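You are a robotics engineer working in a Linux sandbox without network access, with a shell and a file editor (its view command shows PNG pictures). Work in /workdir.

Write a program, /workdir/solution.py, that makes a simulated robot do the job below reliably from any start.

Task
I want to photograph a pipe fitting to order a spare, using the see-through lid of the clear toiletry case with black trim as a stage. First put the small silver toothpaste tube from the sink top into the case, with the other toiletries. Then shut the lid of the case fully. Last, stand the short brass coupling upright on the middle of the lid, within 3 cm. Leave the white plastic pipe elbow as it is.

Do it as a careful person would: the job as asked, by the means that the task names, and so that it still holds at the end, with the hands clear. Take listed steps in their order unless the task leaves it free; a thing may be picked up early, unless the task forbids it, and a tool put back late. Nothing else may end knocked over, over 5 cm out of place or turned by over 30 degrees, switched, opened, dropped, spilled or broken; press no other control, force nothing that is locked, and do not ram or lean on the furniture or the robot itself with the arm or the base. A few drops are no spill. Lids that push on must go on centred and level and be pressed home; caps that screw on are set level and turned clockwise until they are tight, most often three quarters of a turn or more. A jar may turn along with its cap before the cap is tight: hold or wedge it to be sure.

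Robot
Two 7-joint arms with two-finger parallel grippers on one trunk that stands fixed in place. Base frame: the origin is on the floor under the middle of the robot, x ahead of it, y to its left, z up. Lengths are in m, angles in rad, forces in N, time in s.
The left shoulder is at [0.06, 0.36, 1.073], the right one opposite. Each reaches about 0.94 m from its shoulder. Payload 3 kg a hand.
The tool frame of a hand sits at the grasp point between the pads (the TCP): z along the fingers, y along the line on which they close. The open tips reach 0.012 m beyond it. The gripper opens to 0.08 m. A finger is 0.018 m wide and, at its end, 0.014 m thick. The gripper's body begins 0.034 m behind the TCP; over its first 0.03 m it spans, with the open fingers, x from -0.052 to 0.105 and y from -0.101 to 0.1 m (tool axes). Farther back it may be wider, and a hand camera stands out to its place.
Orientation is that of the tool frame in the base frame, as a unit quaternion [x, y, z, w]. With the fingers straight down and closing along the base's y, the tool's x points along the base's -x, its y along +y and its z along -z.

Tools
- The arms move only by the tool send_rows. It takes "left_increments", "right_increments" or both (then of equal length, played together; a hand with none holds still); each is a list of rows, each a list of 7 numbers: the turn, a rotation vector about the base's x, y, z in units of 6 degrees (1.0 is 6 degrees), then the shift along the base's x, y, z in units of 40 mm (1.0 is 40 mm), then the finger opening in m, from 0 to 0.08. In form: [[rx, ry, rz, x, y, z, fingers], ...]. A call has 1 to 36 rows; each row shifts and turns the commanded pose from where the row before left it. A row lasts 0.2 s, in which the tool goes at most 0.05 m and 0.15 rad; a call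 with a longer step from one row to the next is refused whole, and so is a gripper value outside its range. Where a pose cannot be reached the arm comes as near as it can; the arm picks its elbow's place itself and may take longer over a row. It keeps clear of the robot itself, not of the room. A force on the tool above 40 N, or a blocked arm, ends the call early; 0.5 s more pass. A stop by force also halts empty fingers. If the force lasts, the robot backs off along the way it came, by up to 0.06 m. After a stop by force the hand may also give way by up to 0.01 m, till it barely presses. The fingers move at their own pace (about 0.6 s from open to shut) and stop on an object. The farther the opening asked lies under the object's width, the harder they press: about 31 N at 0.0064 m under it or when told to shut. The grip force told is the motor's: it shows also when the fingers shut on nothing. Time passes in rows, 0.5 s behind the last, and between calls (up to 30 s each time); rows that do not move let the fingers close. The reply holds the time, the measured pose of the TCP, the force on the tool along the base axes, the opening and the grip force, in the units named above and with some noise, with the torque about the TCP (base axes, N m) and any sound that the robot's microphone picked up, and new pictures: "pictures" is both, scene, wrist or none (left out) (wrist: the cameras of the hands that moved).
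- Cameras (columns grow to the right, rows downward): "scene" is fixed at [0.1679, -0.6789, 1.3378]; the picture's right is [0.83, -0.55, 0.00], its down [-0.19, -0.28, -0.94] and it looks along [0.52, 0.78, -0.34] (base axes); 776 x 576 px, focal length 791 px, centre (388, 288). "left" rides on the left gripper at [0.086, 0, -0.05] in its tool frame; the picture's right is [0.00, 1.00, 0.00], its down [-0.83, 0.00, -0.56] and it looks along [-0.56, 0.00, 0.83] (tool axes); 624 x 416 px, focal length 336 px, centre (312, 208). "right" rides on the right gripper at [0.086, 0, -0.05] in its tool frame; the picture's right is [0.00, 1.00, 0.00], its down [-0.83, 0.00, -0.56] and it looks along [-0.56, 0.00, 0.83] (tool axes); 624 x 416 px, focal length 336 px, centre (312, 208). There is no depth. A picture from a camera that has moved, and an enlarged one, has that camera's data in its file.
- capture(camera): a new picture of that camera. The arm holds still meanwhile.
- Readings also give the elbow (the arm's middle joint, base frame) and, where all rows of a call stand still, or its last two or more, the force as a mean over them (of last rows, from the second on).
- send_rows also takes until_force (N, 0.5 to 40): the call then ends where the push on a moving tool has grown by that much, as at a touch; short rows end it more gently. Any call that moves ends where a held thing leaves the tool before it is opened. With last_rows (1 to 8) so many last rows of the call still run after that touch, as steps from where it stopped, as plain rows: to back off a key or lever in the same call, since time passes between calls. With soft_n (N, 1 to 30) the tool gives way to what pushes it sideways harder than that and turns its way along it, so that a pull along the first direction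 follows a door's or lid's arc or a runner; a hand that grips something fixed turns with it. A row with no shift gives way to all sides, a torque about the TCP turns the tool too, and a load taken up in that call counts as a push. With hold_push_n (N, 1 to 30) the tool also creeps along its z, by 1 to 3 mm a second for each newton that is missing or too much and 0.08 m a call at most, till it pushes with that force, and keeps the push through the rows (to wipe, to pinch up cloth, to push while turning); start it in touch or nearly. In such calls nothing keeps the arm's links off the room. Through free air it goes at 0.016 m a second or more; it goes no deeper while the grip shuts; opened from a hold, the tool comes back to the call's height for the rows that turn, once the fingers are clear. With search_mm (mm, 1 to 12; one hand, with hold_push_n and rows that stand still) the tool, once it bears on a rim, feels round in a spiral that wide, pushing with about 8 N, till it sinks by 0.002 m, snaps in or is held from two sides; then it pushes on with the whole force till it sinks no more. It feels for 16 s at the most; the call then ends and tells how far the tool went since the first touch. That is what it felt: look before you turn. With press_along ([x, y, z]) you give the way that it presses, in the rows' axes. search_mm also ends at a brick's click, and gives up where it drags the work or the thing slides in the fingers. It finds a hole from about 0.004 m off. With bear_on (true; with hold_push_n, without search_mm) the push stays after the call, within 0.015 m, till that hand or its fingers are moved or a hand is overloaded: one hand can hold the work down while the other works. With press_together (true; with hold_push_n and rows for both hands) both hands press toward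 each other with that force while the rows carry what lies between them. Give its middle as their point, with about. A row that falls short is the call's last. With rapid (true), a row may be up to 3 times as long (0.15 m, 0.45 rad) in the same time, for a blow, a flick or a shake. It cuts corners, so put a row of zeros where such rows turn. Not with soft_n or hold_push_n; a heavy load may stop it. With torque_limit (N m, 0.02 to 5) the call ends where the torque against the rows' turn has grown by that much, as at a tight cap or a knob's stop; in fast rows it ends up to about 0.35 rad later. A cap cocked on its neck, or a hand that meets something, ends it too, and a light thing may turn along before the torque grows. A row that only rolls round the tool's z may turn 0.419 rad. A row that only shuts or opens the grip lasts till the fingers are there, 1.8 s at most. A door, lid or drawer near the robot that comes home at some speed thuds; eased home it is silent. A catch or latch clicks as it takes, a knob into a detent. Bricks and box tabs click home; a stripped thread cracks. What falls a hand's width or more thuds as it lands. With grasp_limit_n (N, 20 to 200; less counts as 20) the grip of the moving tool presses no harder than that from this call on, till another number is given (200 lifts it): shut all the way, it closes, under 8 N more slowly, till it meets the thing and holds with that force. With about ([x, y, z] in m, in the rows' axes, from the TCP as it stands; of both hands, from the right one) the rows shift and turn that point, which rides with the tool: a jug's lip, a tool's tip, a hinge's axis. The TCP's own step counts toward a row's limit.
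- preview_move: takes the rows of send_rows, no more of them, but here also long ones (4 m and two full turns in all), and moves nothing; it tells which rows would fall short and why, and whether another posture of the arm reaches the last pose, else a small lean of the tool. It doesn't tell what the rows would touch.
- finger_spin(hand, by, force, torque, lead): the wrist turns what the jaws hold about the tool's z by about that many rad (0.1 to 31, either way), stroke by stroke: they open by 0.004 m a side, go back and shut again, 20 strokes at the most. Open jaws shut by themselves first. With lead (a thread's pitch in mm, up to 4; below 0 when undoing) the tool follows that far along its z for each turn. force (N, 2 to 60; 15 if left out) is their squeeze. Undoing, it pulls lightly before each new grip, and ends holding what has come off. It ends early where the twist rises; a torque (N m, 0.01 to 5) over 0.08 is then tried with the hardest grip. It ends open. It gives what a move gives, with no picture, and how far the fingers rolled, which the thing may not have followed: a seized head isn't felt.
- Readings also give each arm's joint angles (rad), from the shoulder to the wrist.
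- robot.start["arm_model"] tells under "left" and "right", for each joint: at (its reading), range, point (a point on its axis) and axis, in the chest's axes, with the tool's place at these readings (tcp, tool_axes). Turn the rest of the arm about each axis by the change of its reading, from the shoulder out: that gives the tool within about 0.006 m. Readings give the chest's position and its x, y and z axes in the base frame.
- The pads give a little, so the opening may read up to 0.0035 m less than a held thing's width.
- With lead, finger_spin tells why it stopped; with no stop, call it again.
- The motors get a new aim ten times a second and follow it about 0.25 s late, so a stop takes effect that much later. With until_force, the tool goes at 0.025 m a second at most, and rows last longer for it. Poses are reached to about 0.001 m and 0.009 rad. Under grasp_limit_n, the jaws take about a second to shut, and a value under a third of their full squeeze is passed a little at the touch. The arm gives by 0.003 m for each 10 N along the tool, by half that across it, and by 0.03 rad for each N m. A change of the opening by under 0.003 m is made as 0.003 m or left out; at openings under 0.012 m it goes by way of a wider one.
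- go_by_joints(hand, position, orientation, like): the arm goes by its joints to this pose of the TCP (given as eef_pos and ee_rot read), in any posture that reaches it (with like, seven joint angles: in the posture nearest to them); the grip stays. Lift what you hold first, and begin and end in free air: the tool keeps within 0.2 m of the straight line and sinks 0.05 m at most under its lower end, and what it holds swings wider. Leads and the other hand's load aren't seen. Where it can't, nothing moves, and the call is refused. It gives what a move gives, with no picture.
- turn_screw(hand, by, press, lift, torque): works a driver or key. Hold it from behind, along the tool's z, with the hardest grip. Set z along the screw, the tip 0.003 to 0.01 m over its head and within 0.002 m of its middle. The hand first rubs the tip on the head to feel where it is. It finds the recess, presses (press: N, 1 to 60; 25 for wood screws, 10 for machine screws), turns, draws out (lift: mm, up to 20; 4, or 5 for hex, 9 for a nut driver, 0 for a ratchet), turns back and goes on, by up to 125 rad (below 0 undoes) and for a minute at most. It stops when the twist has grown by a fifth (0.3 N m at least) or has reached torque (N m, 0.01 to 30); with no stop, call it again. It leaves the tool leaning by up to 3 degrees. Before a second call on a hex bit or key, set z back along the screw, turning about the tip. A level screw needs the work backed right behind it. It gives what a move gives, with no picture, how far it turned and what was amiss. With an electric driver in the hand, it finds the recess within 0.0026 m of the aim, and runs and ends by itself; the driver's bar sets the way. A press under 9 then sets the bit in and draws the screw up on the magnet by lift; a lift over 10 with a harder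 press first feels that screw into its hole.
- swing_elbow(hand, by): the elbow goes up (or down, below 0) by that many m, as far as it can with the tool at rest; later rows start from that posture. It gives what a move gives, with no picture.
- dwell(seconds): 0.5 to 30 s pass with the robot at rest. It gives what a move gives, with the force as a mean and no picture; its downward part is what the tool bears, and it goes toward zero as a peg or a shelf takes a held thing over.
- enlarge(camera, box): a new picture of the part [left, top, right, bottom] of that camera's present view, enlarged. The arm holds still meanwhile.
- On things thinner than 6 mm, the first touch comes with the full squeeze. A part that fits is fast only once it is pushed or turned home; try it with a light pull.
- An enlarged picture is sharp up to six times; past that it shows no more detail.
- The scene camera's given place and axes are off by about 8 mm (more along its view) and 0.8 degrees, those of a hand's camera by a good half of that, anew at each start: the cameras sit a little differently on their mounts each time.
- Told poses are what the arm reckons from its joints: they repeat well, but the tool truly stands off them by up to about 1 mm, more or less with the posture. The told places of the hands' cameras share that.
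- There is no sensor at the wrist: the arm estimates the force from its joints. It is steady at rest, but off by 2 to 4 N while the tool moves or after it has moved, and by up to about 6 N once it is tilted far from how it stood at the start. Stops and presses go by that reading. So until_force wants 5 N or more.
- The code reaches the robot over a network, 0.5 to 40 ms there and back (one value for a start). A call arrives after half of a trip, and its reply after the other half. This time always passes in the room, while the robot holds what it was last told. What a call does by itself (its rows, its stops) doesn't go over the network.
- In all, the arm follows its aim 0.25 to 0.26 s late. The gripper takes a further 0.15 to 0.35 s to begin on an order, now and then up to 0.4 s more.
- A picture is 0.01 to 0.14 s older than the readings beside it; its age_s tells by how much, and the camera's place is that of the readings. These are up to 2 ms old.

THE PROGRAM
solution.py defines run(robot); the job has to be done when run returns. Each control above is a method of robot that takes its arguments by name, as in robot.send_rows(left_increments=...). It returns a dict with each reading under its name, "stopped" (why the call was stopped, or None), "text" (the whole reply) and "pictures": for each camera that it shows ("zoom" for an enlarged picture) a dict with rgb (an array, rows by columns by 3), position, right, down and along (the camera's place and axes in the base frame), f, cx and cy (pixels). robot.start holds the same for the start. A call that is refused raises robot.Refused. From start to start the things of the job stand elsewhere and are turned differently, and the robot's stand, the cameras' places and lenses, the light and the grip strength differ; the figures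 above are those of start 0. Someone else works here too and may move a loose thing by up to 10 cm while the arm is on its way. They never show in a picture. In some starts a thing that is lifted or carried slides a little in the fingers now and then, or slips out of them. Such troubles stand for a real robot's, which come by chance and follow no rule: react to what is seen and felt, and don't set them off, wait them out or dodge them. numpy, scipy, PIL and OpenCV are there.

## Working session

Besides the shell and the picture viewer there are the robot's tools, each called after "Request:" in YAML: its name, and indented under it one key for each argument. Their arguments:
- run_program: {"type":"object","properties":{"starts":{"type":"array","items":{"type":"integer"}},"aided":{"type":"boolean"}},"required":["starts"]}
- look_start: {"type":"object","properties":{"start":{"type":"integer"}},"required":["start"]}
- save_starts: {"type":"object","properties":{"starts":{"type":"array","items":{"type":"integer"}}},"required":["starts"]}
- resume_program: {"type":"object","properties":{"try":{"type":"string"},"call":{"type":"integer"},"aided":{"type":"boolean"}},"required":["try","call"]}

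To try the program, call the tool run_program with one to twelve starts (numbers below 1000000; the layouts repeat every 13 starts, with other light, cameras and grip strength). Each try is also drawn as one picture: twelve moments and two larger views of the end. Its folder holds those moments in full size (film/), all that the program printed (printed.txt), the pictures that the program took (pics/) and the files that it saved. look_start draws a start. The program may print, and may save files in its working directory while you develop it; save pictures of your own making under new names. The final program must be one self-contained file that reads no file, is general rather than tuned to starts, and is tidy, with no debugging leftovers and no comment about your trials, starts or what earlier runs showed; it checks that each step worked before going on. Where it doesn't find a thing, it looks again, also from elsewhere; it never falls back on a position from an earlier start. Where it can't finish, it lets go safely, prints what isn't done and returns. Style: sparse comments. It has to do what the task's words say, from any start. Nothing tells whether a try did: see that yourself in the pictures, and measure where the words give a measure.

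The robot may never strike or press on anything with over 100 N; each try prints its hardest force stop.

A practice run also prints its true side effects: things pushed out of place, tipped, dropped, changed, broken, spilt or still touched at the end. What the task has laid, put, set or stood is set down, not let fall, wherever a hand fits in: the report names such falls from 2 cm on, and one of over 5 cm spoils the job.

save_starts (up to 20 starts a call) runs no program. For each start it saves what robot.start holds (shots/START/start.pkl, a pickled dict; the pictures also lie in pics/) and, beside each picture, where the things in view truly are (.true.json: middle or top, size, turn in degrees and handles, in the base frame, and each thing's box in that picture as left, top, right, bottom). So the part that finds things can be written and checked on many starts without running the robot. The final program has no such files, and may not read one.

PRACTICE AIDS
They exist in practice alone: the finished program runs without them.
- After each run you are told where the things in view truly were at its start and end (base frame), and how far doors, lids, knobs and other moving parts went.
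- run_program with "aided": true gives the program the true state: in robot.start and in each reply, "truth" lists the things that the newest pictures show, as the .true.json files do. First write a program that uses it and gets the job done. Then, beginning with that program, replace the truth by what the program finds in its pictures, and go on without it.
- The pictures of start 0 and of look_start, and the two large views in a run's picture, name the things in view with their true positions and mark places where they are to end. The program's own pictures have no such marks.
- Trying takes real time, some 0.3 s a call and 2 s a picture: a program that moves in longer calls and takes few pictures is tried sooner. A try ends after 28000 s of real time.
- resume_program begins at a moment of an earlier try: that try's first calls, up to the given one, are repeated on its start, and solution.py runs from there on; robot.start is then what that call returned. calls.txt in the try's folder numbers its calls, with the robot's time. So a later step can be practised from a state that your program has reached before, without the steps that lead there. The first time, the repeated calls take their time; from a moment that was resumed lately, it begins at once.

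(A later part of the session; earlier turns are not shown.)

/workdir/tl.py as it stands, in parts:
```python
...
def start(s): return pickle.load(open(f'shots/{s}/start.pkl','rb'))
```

View /tmp/m_right.png

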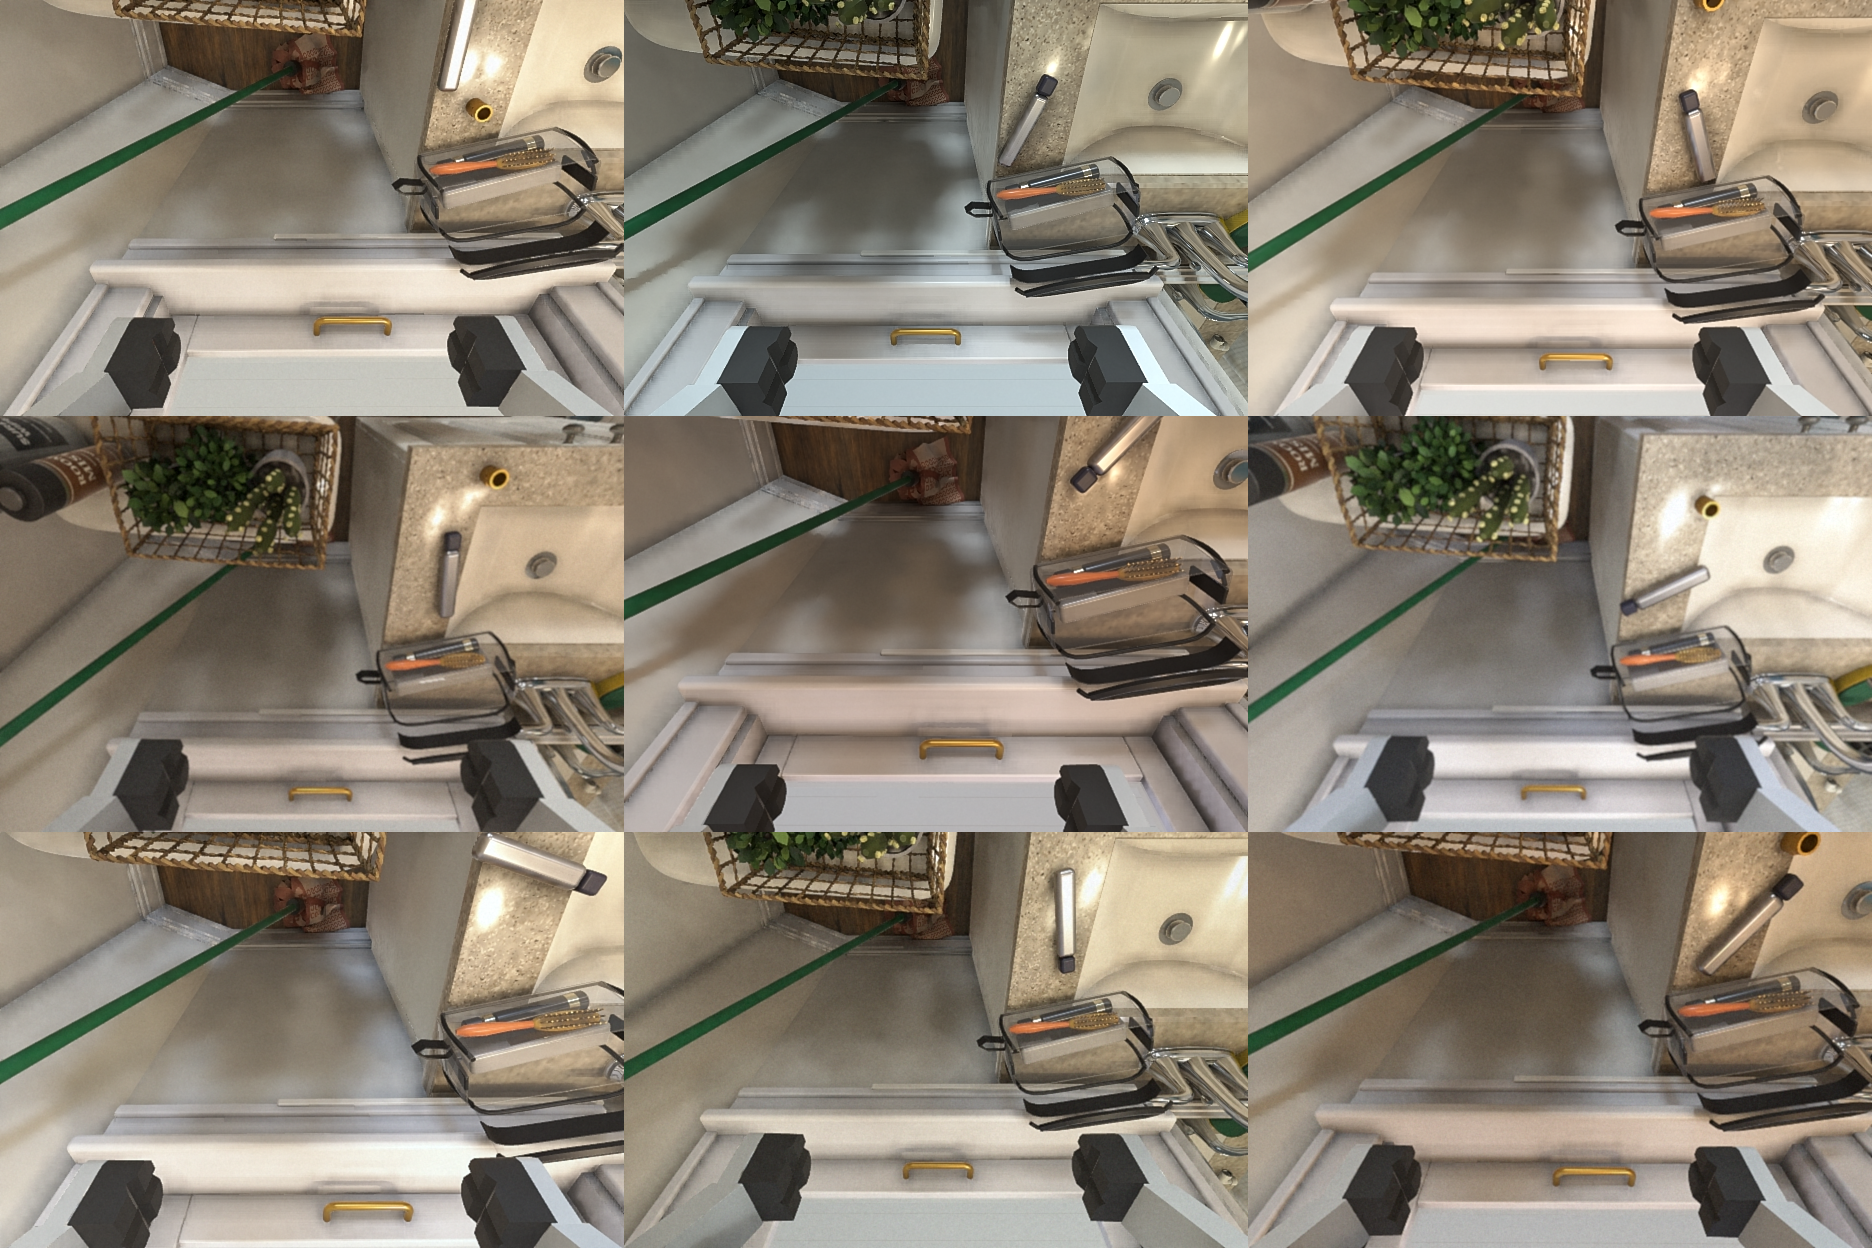

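View /tmp/z.png

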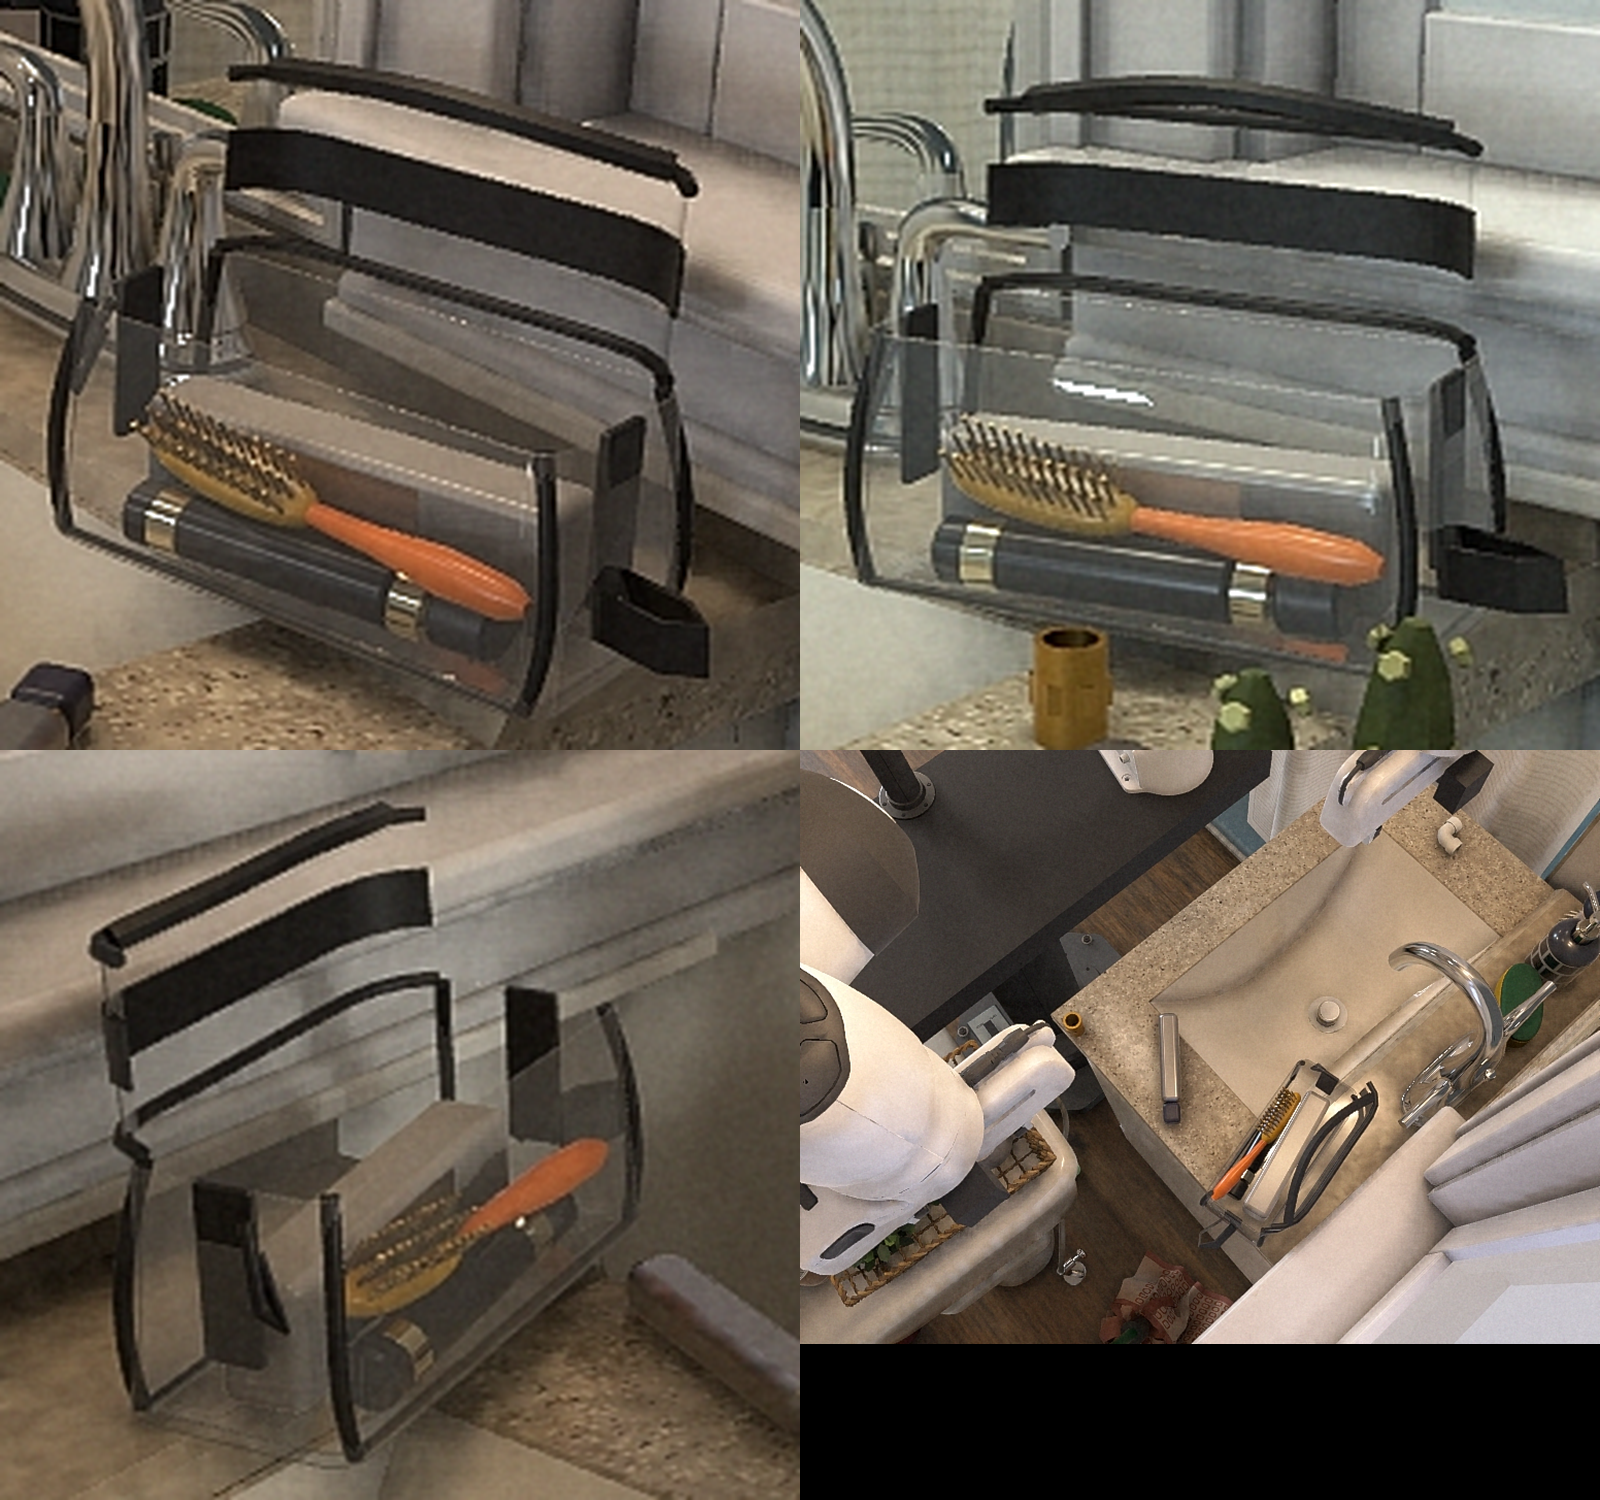

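```bash
cd /workdir; mkdir -p dev; cat > dev/lib.py <<'E'
import numpy as np, pickle, time
from scipy.spatial.transform import Rotation as Rot
UP=np.array([0,0,1.])
DOWN=np.diag([-1.,1,-1])
CAM=np.array([0.086,0,-0.05])
def rz(a): return Rot.from_rotvec([0,0,a]).as_matrix()
def rax(ax,a): return Rot.from_rotvec(np.asarray(ax,float)/np.linalg.norm(ax)*a).as_matrix()
def unit(v): v=np.asarray(v,float); return v/np.linalg.norm(v)
rad=np.radians
class Arm:
    def __init__(s,robot,side):
        s.robot=robot; s.side=side; s.take(robot.start); s.grip=s.opening
    def take(s,r):
        s.r=r
        s.p=np.array(r[s.side+'_eef_pos']); s.R=Rot.from_quat(r[s.side+'_ee_rot']).as_matrix()
        s.opening=r[s.side+'_opening']; s.F=np.array(r[s.side+'_contact_force']); s.q=r[s.side+'_joint angles']
        return r
    def rows(s,way,grip,step,turn):
        rows=[];p,R=s.p,s.R
        for p2,R2 in way:
            d=np.asarray(p2)-p; w=Rot.from_matrix(R2@R.T).as_rotvec()
            n=max(1,int(np.ceil(max(np.linalg.norm(d)/step,np.linalg.norm(w)/turn))))
            rows+=[[*(w/n/rad(6)),*(d/n/0.04),grip]]*n
            p,R=np.asarray(p2),R2
        return [[float(x) for x in r] for r in rows]
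    def path(s,way,grip=None,step=0.035,turn=0.12,say=True,**kw):
        if grip is not None: s.grip=grip
        rows=s.rows(way,s.grip,step,turn)
        for i in range(0,len(rows),36):
            r=s.take(s.robot.send_rows(**{s.side+'_increments':rows[i:i+36]},**kw))
            if r['stopped']: break
        if say: print('t %.1f'%r['clock'],'p',s.p.round(4),'err',(s.p-way[-1][0]).round(4),'rerr %.3f'%Rot.from_matrix(s.R@way[-1][1].T).magnitude(),'F',s.F,'open',s.opening,'stop',r['stopped'],'q',s.q)
        return r
    def move(s,p,R=None,**kw): return s.path([(np.asarray(p,float),s.R if R is None else R)],**kw)
    def fingers(s,g,**kw):
        s.grip=g
        r=s.take(s.robot.send_rows(**{s.side+'_increments':[[0,0,0,0,0,0,g]]},**kw)); print('fingers',g,s.opening,r[s.side+'_gripper_force'],s.F,r['stopped']); return r
def look_pose(cam,target,right_hint):
    al=unit(np.asarray(target)-cam); rt=unit(right_hint-al*(al@right_hint)); dn=np.cross(al,rt)
    Ct=np.array([[0,1,0],[-0.8263,0,-0.5632],[-0.5632,0,0.8263]]).T
    R=np.array([rt,dn,al]).T@Ct.T
    R=Rot.from_matrix(R).as_matrix()
    return cam-R@CAM,R
def thing(r,name):
    for t in r.get('truth',[]):
        if t['name']==name: return t
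E
cat > dev/e1.py <<'E'
def run(robot):
    print(type(robot.start['truth']), [t['name'] for t in robot.start['truth']])
    lid=thing(robot.start,'clear toiletry case lid')
    P=np.array(lid['pivot']); v=unit(lid['axis']); u=np.cross(v,UP)
    C=lambda a,b,c: P+a*u+b*v+c*UP
    arm=Arm(robot,'right'); shots=[]
    arm.fingers(0.08)
    views=[(C(-0.25,0,0.22),C(-0.03,0,0),v),(C(-0.22,-0.0,0.09),C(-0.03,0,-0.01),v),(C(-0.15,0,0.22),C(-0.03,0,-0.03),v),(C(-0.04,0,0.24),C(-0.0,0,-0.03),v),
      (C(-0.04,-0.15,0.24),C(-0.03,0,0),-u),(C(-0.04,-0.25,0.14),C(-0.03,0,0),-u),(C(-0.04,-0.3,0.03),C(-0.03,0,-0.04),-u),(C(-0.04,-0.25,0.18),C(-0.03,0,0),-u),(C(-0.2,-0.18,0.18),C(-0.03,0,0),unit(v-u))]
    for cam,tg,rh in views:
        p,R=look_pose(cam,tg,rh)
        print('tcp',p.round(3),'toolz',R[:,2].round(2))
        r=arm.move(p,R,pictures='both')
        print(r['text'] if not shots else '')
        pic=r['pictures']['right']
        z=robot.enlarge(camera='right',box=[156,104,468,312])
        shots.append((pic,z['pictures']['zoom'],r['pictures']['scene']))
        print({k:(x.shape if k=='rgb' else x) for k,x in z['pictures']['zoom'].items()})
    pickle.dump(shots,open('e1.pkl','wb'))
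E
cat dev/lib.py dev/e1.py > solution.py
```

```text
(no output)
```

Request:
run_program:
  starts: [0]
  aided: true

```text
start 0: the program ran to its end; ended at 17 s after 19 calls; force stops 0; side effects: none; picture: runs/002_start0/film.png
truly, at the start (base frame, m): travel toothpaste middle [0.582, -0.067, 0.855], turned 33.0 degrees; clear toiletry case middle [0.765, -0.048, 0.907], turned -77.0 degrees; clear toiletry case lid middle [0.804, -0.016, 0.993], turned to 92.3 degrees (shut 0.0, open 95.0); brass coupling middle [0.446, -0.029, 0.861], turned -170.0 degrees; bathroom window middle [0.956, -0.233, 1.246], slid to 0.0 (shut 0.0, open 0.46); sink cold tap middle [0.832, 0.146, 0.927], turned to 0.0 degrees (shut 0.0, open 80.0); soap dispenser pump middle [0.806, 0.412, 1.002], slid to -0.0 (shut 0.0, open 0.014); sink hot tap middle [0.832, 0.265, 0.927], turned to 0.0 degrees (shut 0.0, open 80.0); pop-up rod middle [0.858, 0.206, 0.926], slid to -0.0 (shut 0.0, open 0.03); small hairbrush middle [0.737, -0.043, 0.9], turned -78.0 degrees; toothbrush case middle [0.768, -0.023, 0.889], turned -72.0 degrees; travel spray middle [0.738, -0.034, 0.876], turned -73.0 degrees; oval sponge middle [0.823, 0.331, 0.877]; soap dispenser middle [0.814, 0.407, 0.919], turned -125.0 degrees
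truly, at the end (base frame, m): travel toothpaste middle [0.582, -0.067, 0.855], turned 33.0 degrees; clear toiletry case middle [0.765, -0.048, 0.907], turned -77.0 degrees; clear toiletry case lid middle [0.804, -0.016, 0.993], turned to 92.3 degrees (shut 0.0, open 95.0); brass coupling middle [0.446, -0.029, 0.861], turned -170.0 degrees; small hairbrush middle [0.737, -0.043, 0.9], turned -78.0 degrees; travel spray middle [0.738, -0.034, 0.876], turned -73.0 degrees; toothbrush case middle [0.768, -0.023, 0.889], turned -72.0 degrees; bathroom window middle [0.956, -0.233, 1.246], slid to 0.0 (shut 0.0, open 0.46); sink cold tap middle [0.832, 0.146, 0.927], turned to 0.0 degrees (shut 0.0, open 80.0); soap dispenser pump middle [0.806, 0.412, 1.002], slid to -0.0 (shut 0.0, open 0.014); sink hot tap middle [0.832, 0.265, 0.927], turned to 0.0 degrees (shut 0.0, open 80.0); artificial cactus middle [0.476, -0.296, 0.872], turned -94.0 degrees; pop-up rod middle [0.858, 0.206, 0.926], slid to -0.0 (shut 0.0, open 0.03); oval sponge middle [0.823, 0.331, 0.877]; seagrass basket middle [0.477, -0.366, 0.807], turned -95.0 degrees; soap dispenser middle [0.814, 0.407, 0.919], turned -125.0 degrees
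truly, parts that move: clear toiletry case lid turns from 0 (shut) to 95 (open) degrees: 92.3 at the start, 92.3 to 92.3 on the way, 92.3 at the end; bathroom window slides from 0 (shut) to 460 (open) mm: 0 at the start, 0 to 0 on the way, 0 at the end; sink cold tap turns from 0 (shut) to 80 (open) degrees: 0 at the start, 0 to 0 on the way, 0 at the end; soap dispenser pump slides from 0 (shut) to 14 (open) mm: -0 at the start, -0 to -0 on the way, -0 at the end; sink hot tap turns from 0 (shut) to 80 (open) degrees: 0 at the start, 0 to 0 on the way, 0 at the end; pop-up rod slides from 0 (shut) to 30 (open) mm: -0 at the start, -0 to -0 on the way, -0 at the end; pop-up stopper slides from 0 (shut) to 12 (open) mm: 0 at the start, 0 to 0 on the way, 0 at the end
8, -0.8888]), 'f': 671.0, 'cx': 312.0, 'cy': 208.0, 'age_s': 0.025, 'rgb': (416, 624, 3)}
tcp [ 0.773 -0.094  1.144] toolz [ 0.04 -0.03 -1.  ]
t 9.0 p [ 0.7293 -0.05    1.1163] err [-0.0434  0.0436 -0.0274] rerr 1.255 F [ 0.5  0.7 -0.4] open 0.08 stop None q [0.389, 0.948, 0.159, 0.473, -0.136, 1.829, -0.063]

{'position': array([ 0.6604, -0.0898,  1.176 ]), 'right': array([-4.995e-01,  8.663e-01, -1.000e-04]), 'down': array([0.7628, 0.4399, 0.4741]), 'along': array([ 0.4107,  0.2367, -0.8805]), 'f': 671.0, 'cx': 312.0, 'cy': 208.0, 'age_s': 0.041, 'rgb': (416, 624, 3)}
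tcp [ 0.791 -0.176  1.091] toolz [-0.07  0.44 -0.89]
t 12.2 p [ 0.7922 -0.1769  1.091 ] err [ 0.0008 -0.0007  0.0004] rerr 0.002 F [ 0.1 -0.2 -2.2] open 0.08 stop None q [-0.108, 0.764, 0.424, 0.993, 0.176, 1.412, -1.59]

{'position': array([ 0.8117, -0.2743,  1.0982]), 'right': array([-0.9817, -0.1899, -0.0155]), 'down': array([-0.1062,  0.4779,  0.872 ]), 'along': array([-0.1582,  0.8576, -0.4893]), 'f': 671.0, 'cx': 312.0, 'cy': 208.0, 'age_s': 0.049, 'rgb': (416, 624, 3)}
tcp [ 0.803 -0.227  1.008] toolz [-0.12  0.67 -0.74]
t 13.4 p [ 0.8018 -0.2256  1.0083] err [-0.0009  0.0015 -0.0001] rerr 0.006 F [ 1.2  0.9 -2. ] open 0.08 stop None q [-0.276, 0.899, 0.501, 1.058, 0.358, 1.363, -1.794]

{'position': array([ 0.8216, -0.3213,  0.9876]), 'right': array([-0.9809, -0.1944, -0.007 ]), 'down': array([-0.0515,  0.225 ,  0.9731]), 'along': array([-0.1875,  0.9548, -0.2307]), 'f': 671.0, 'cx': 312.0, 'cy': 208.0, 'age_s': 0.042, 'rgb': (416, 624, 3)}
tcp [ 0.791 -0.178  1.119] toolz [-0.05  0.34 -0.94]
t 15.0 p [ 0.7914 -0.1785  1.1201] err [-0.0001 -0.0009  0.0007] rerr 0.007 F [ 1.  -0.1 -0.2] open 0.08 stop None q [-0.047, 0.77, 0.386, 0.878, 0.084, 1.503, -1.536]

{'position': array([ 0.8104, -0.2745,  1.1386]), 'right': array([-0.9816, -0.1902, -0.0164]), 'down': array([-0.1241,  0.5706,  0.8119]), 'along': array([-0.1451,  0.799 , -0.5836]), 'f': 671.0, 'cx': 312.0, 'cy': 208.0, 'age_s': 0.043, 'rgb': (416, 624, 3)}
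tcp [ 0.689 -0.157  1.119] toolz [ 0.16  0.3  -0.94]
t 17.0 p [ 0.6893 -0.1573  1.1183] err [ 0.0001 -0.0004 -0.0006] rerr 0.002 F [ 0.7  0.4 -0.5] open 0.08 stop None q [-0.052, 0.199, 0.337, 1.782, 0.218, 0.937, -0.862]

{'position': array([ 0.6395, -0.2405,  1.1375]), 'right': array([-0.8552,  0.5182,  0.0105]), 'down': array([0.3123, 0.499 , 0.8083]), 'along': array([ 0.4136,  0.6945, -0.5887]), 'f': 671.0, 'cx': 312.0, 'cy': 208.0, 'age_s': 0.038, 'rgb': (416, 624, 3)}
```

```bash
cd /workdir; ls -R runs/002_start0 | head -90; head -50 runs/002_start0/printed.txt | cut -c1-600; cat runs/002_start0/calls.txt | cut -c1-200 | head
```

```text
runs/002_start0:
calls.txt
e1.pkl
film
film.png
pics
printed.txt
solution.py

runs/002_start0/film:
00_0s.png
01_4s.png
02_5s.png
03_7s.png
04_8s.png
05_9s.png
06_9s.png
07_12s.png
08_13s.png
09_15s.png
10_17s.png
11_17s.png

runs/002_start0/pics:
000_left.json
000_left.png
000_right.json
000_right.png
000_scene.json
000_scene.png
002_right.json
002_right.png
002_scene.json
002_scene.png
003_zoom.json
003_zoom.png
004_right.json
004_right.png
004_scene.json
004_scene.png
005_zoom.json
005_zoom.png
006_right.json
006_right.png
006_scene.json
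006_scene.png
007_zoom.json
007_zoom.png
008_right.json
008_right.png
008_scene.json
008_scene.png
009_zoom.json
009_zoom.png
010_right.json
010_right.png
010_scene.json
010_scene.png
011_zoom.json
011_zoom.png
012_right.json
012_right.png
012_scene.json
012_scene.png
013_zoom.json
013_zoom.png
014_right.json
014_right.png
014_scene.json
014_scene.png
015_zoom.json
015_zoom.png
016_right.json
016_right.png
016_scene.json
016_scene.png
017_zoom.json
017_zoom.png
018_right.json
018_right.png
018_scene.json
018_scene.png
019_zoom.json
019_zoom.png
<class 'list'> ['travel toothpaste', 'clear toiletry case', 'clear toiletry case lid', 'brass coupling', 'bathroom window', 'sink cold tap', 'soap dispenser pump', 'sink hot tap', 'pop-up rod', 'small hairbrush', 'toothbrush case', 'travel spray', 'oval sponge', 'soap dispenser']
fingers 0.08 0.08 0.1 [-0.1 -0.1  0. ] None
tcp [ 0.642 -0.056  1.144] toolz [ 0.18  0.04 -0.98]
t 3.6 p [ 0.6408 -0.0546  1.1439] err [-0.0009  0.0009  0.    ] rerr 0.005 F [0.3 0.2 1. ] open 0.08 stop None q [0.291, 0.199, 0.227, 1.677, -0.115, 1.093, 0.33]
clock: 3.6
left_eef_pos: [0.5738, 0.1793, 1.2079]
left_ee_rot: [0.0, 1.0, 0.001, 0.001]
left_contact_force: [0.1, 0.4, 0.9]
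left_ft_torque: [-0.02, 0.14, 0.07]
left_opening: 0.08
left_gripper_force: 0.1
left_joint angles: [0.25, -0.056, 0.086, 1.784, 0.003, 1.414, 0.335]
left_elbow: [0.1198, 0.3371, 1.3929]
right_eef_pos: [0.6408, -0.0546, 1.1439]
right_ee_rot: [-0.111, 0.989, 0.008, 0.094]
right_contact_force: [0.3, 0.2, 1.0]
right_ft_torque: [-0.07, 0.15, -0.09]
right_opening: 0.08
right_gripper_force: 0.1
right_joint angles: [0.291, 0.199, 0.227, 1.677, -0.115, 1.093, 0.33]
right_elbow: [0.1901, -0.302, 1.3668]
right joints allow a turn about the tool's z of: [1.745, -4.014]
chest position: [-0.0003, -0.0001, 1.073]
chest axes: [[1.0, 0.0, 0.0003], [0.0, 1.0, 0.0002], [-0.0003, -0.0002, 1.0]]
{'position': array([ 0.55  , -0.0746,  1.1776]), 'right': array([-0.221 ,  0.9753, -0.0052]), 'down': array([0.689 , 0.1599, 0.7069]), 'along': array([ 0.6903,  0.1527, -0.7073]), 'f': 671.0, 'cx': 312.0, 'cy': 208.0, 'age_s': 0.024, 'rgb': (416, 624, 3)}
tcp [ 0.676 -0.048  1.043] toolz [ 0.46  0.1  -0.88]
t 5.1 p [ 0.6762 -0.0481  1.0429] err [-0.0002 -0.0004 -0.0003] rerr 0.007 F [-0.6  0.1  1.2] open 0.08 stop None q [0.323, 0.274, 0.157, 1.95, -0.337, 0.463, 0.506]

{'position': array([ 0.5795, -0.0703,  1.0473]), 'right': array([-0.2245,  0.9745,  0.0045]), 'down': array([0.4537, 0.1004, 0.8854]), 'along': array([ 0.8625,  0.2008, -0.4647]), 'f': 671.0, 'cx': 312.0, 'cy': 208.0, 'age_s': 0.035, 'rgb': (416, 624, 3)}
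tcp [ 0.723 -0.037  1.115] toolz [-0.15 -0.03 -0.99]
t 7.0 p [ 0.722  -0.0386  1.1117] err [-0.0013 -0.0016 -0.003 ] rerr 0.032 F [ 0.  -0.6 -0.5] open 0.08 stop None q [0.377, 0.925, 0.202, 0.531, -0.131, 1.81, 0.262]

{'position': array([ 0.6453, -0.055 ,  1.1719]), 'right': array([-2.229e-01,  9.748e-01,  1.000e-04]), 'down': array([0.8661, 0.1979, 0.459 ]), 'along': array([ 0.4474,  0.1024, -0.8885]), 'f': 671.0, 'cx': 312.0, 'cy': 208.0, 'age_s': 0.043, 'rgb': (416, 624, 3)}
tcp [ 0.809 -0.018  1.115] toolz [-0.43 -0.1  -0.9 ]
t 7.8 p [ 0.7216 -0.0383  1.1107] err [-0.0876 -0.0207 -0.0038] rerr 0.330 F [ 0.6 -0.6  0.1] open 0.08 stop None q [0.379, 0.927, 0.202, 0.529, -0.131, 1.813, 0.264]

{'position': array([ 0.6448, -0.0555,  1.1718]), 'right': array([-0.2215,  0.9752, -0.002 ]), 'down': array([0.8665, 0.1978, 0.4584]), 'along': array([ 0.4474,  0.0998, -0.8888]), 'f': 671.0, 'cx': 312.0, 'cy': 208.0, 'age_s': 0.025, 'rgb': (416, 624, 3)}
tcp [ 0.773 -0.094  1.144] toolz [ 0.04 -0.03 -1.  ]
t 9.0 p [ 0.7293 -0.05    1.1163] err [-0.0434  0.0436 -0.0274] rerr 1.255 F [ 0.5  0.7 -0.4] open 0.08 stop None q [0.389, 0.948, 0.159, 0.473, -0.136, 1.829, -0.063]

{'position': array([ 0.6604, -0.0898,  1.176 ]), 'right': array([-4.995e-01,  8.663e-01, -1.000e-04]), 'down': array([0.7628, 0.4399, 0.4741]), 'along': array([ 0.4107,  0.2367, -0.8805]), 'f': 671.0, 'cx': 312.0, 'cy': 208.0, 'age_s': 0.041, 'rgb': (416, 624, 3)}
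tcp [ 0.791 -0.176  1.091] toolz [-0.07  0.44 -0.89]
t 12.2 p [ 0.7922 -0.1769  1.091 ] err [ 0.0008 -0.0007  0.0004] rerr 0.002 F [ 0.1 -0.2 -2.2] open 0.08 stop None q [-0.108, 0.764, 0.424, 0.993, 0.176, 1.412, -1.59]

{'position': array([ 0.8117, -0.2743,  1.0982]), 'right': array([-0.9817, -0.1899, -0.0155]), 'down': array([-0.1062,  0.4779,  0.872 ]), 'along': array([-0.1582,  0.8576, -0.4893]), 'f': 671.0, 'cx': 312.0, 'cy': 208.0, 'age_s': 0.049, 'rgb': (416, 624, 3)}
tcp [ 0.803 -0.227  1.008] toolz [-0.12  0.67 -0.74]
t 13.4 p [ 0.8018 -0.2256  1.0083] err [-0.0009  0.0015 -0.0001] rerr 0.006 F [ 1.2  0.9 -2. ] open 0.08 stop None q [-0.276, 0.899, 0.501, 1.058, 0.358, 1.363, -1.794]

{'position': array([ 0.8216, -0.3213,  0.9876]), 'right': array([-0.9809, -0.1944, -0.007 ]), 'down': array([-0.0515,  0.225 ,  0.9731]), 'along': array([-0.1875,  0.9548, -0.2307]), 'f': 671.0, 'cx': 312.0, 'cy': 208.0, 'age_s': 0.042, 'rgb': (416, 624, 3)}
tcp [ 0.791 -0.178  1.119] toolz [-0.05  0.34 -0.94]
1 1.3 s send_rows
2 3.6 s send_rows
3 3.6 s enlarge
4 5.1 s send_rows
5 5.2 s enlarge
6 7.0 s send_rows
7 7.0 s enlarge
8 7.8 s send_rows
9 7.8 s enlarge
10 9.0 s send_rows
```

```bash
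cd /workdir; cat > dev/mont.py <<'E'
import sys
from PIL import Image, ImageDraw
def mont(files,cols,out,w=None):
    ims=[Image.open(f).convert('RGB') if isinstance(f,str) else f for f in files]
    if w: ims=[i.resize((w,int(i.height*w/i.width)),Image.LANCZOS) for i in ims]
    W=max(i.width for i in ims);H=max(i.height for i in ims)
    M=Image.new('RGB',(W*cols,H*((len(ims)+cols-1)//cols)))
    for k,i in enumerate(ims):
        M.paste(i,(k%cols*W,k//cols*H))
        if isinstance(files[k],str): ImageDraw.Draw(M).text((k%cols*W+3,k//cols*H+3),files[k][-32:],fill=(255,255,0))
    M.save(out)
if __name__=='__main__':
    a=sys.argv; mont(a[4:],int(a[2]),a[1],int(a[3]) or None)
E
python3 dev/mont.py /tmp/a.png 3 0 runs/002_start0/pics/*_zoom.png
```

```text
(no output)
```

View /tmp/a.png

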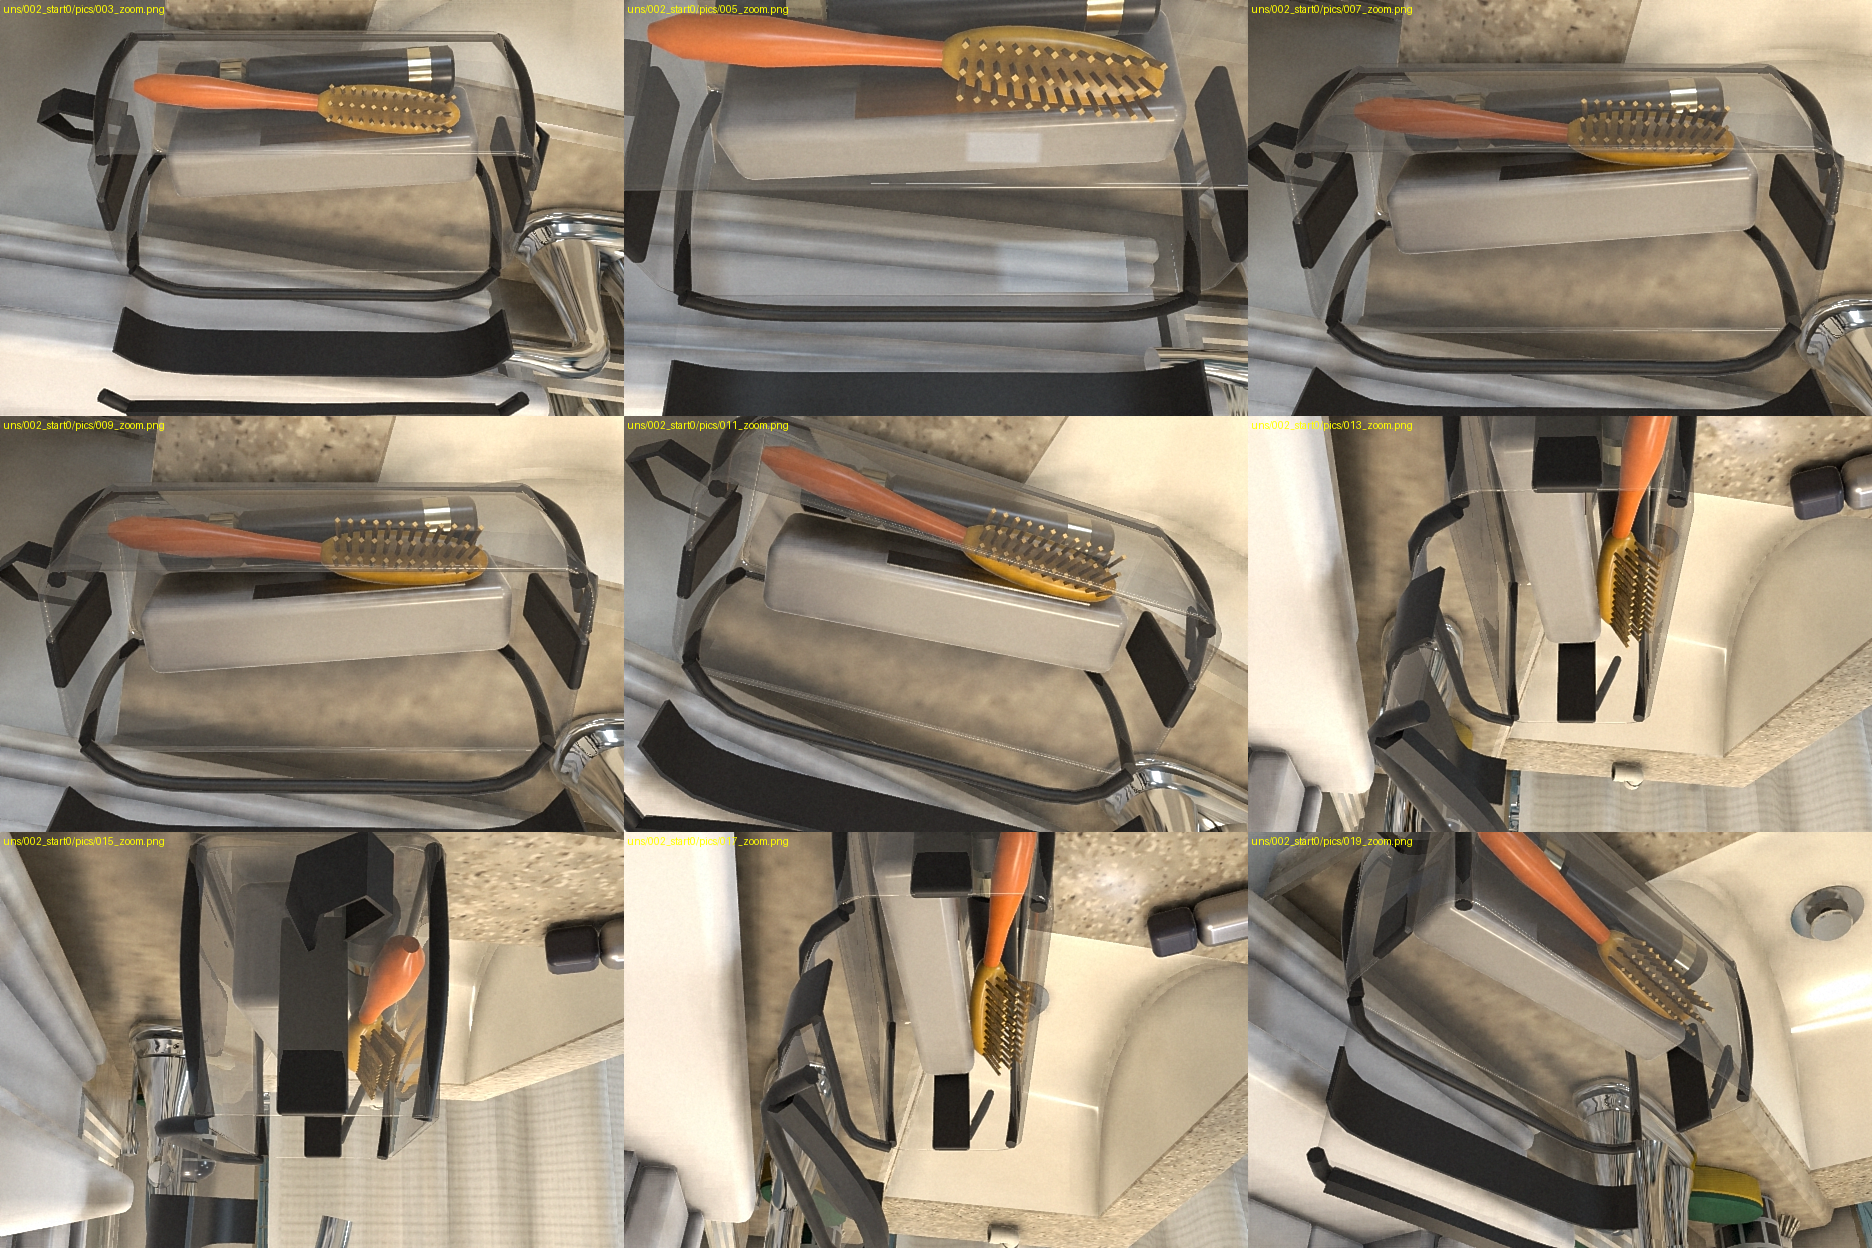

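```bash
cd /workdir; python3 -c "
import sys;sys.path.insert(0,'dev')
from mont import *
fs=['002','004','012','014','016','018']
ims=[Image.open(f'runs/002_start0/pics/{f}_right.png').crop((132,110,492,416)).rotate(180).resize((720,612),Image.LANCZOS) for f in fs]
mont(ims,3,'/tmp/a.png')"
```

```text
(no output)
```

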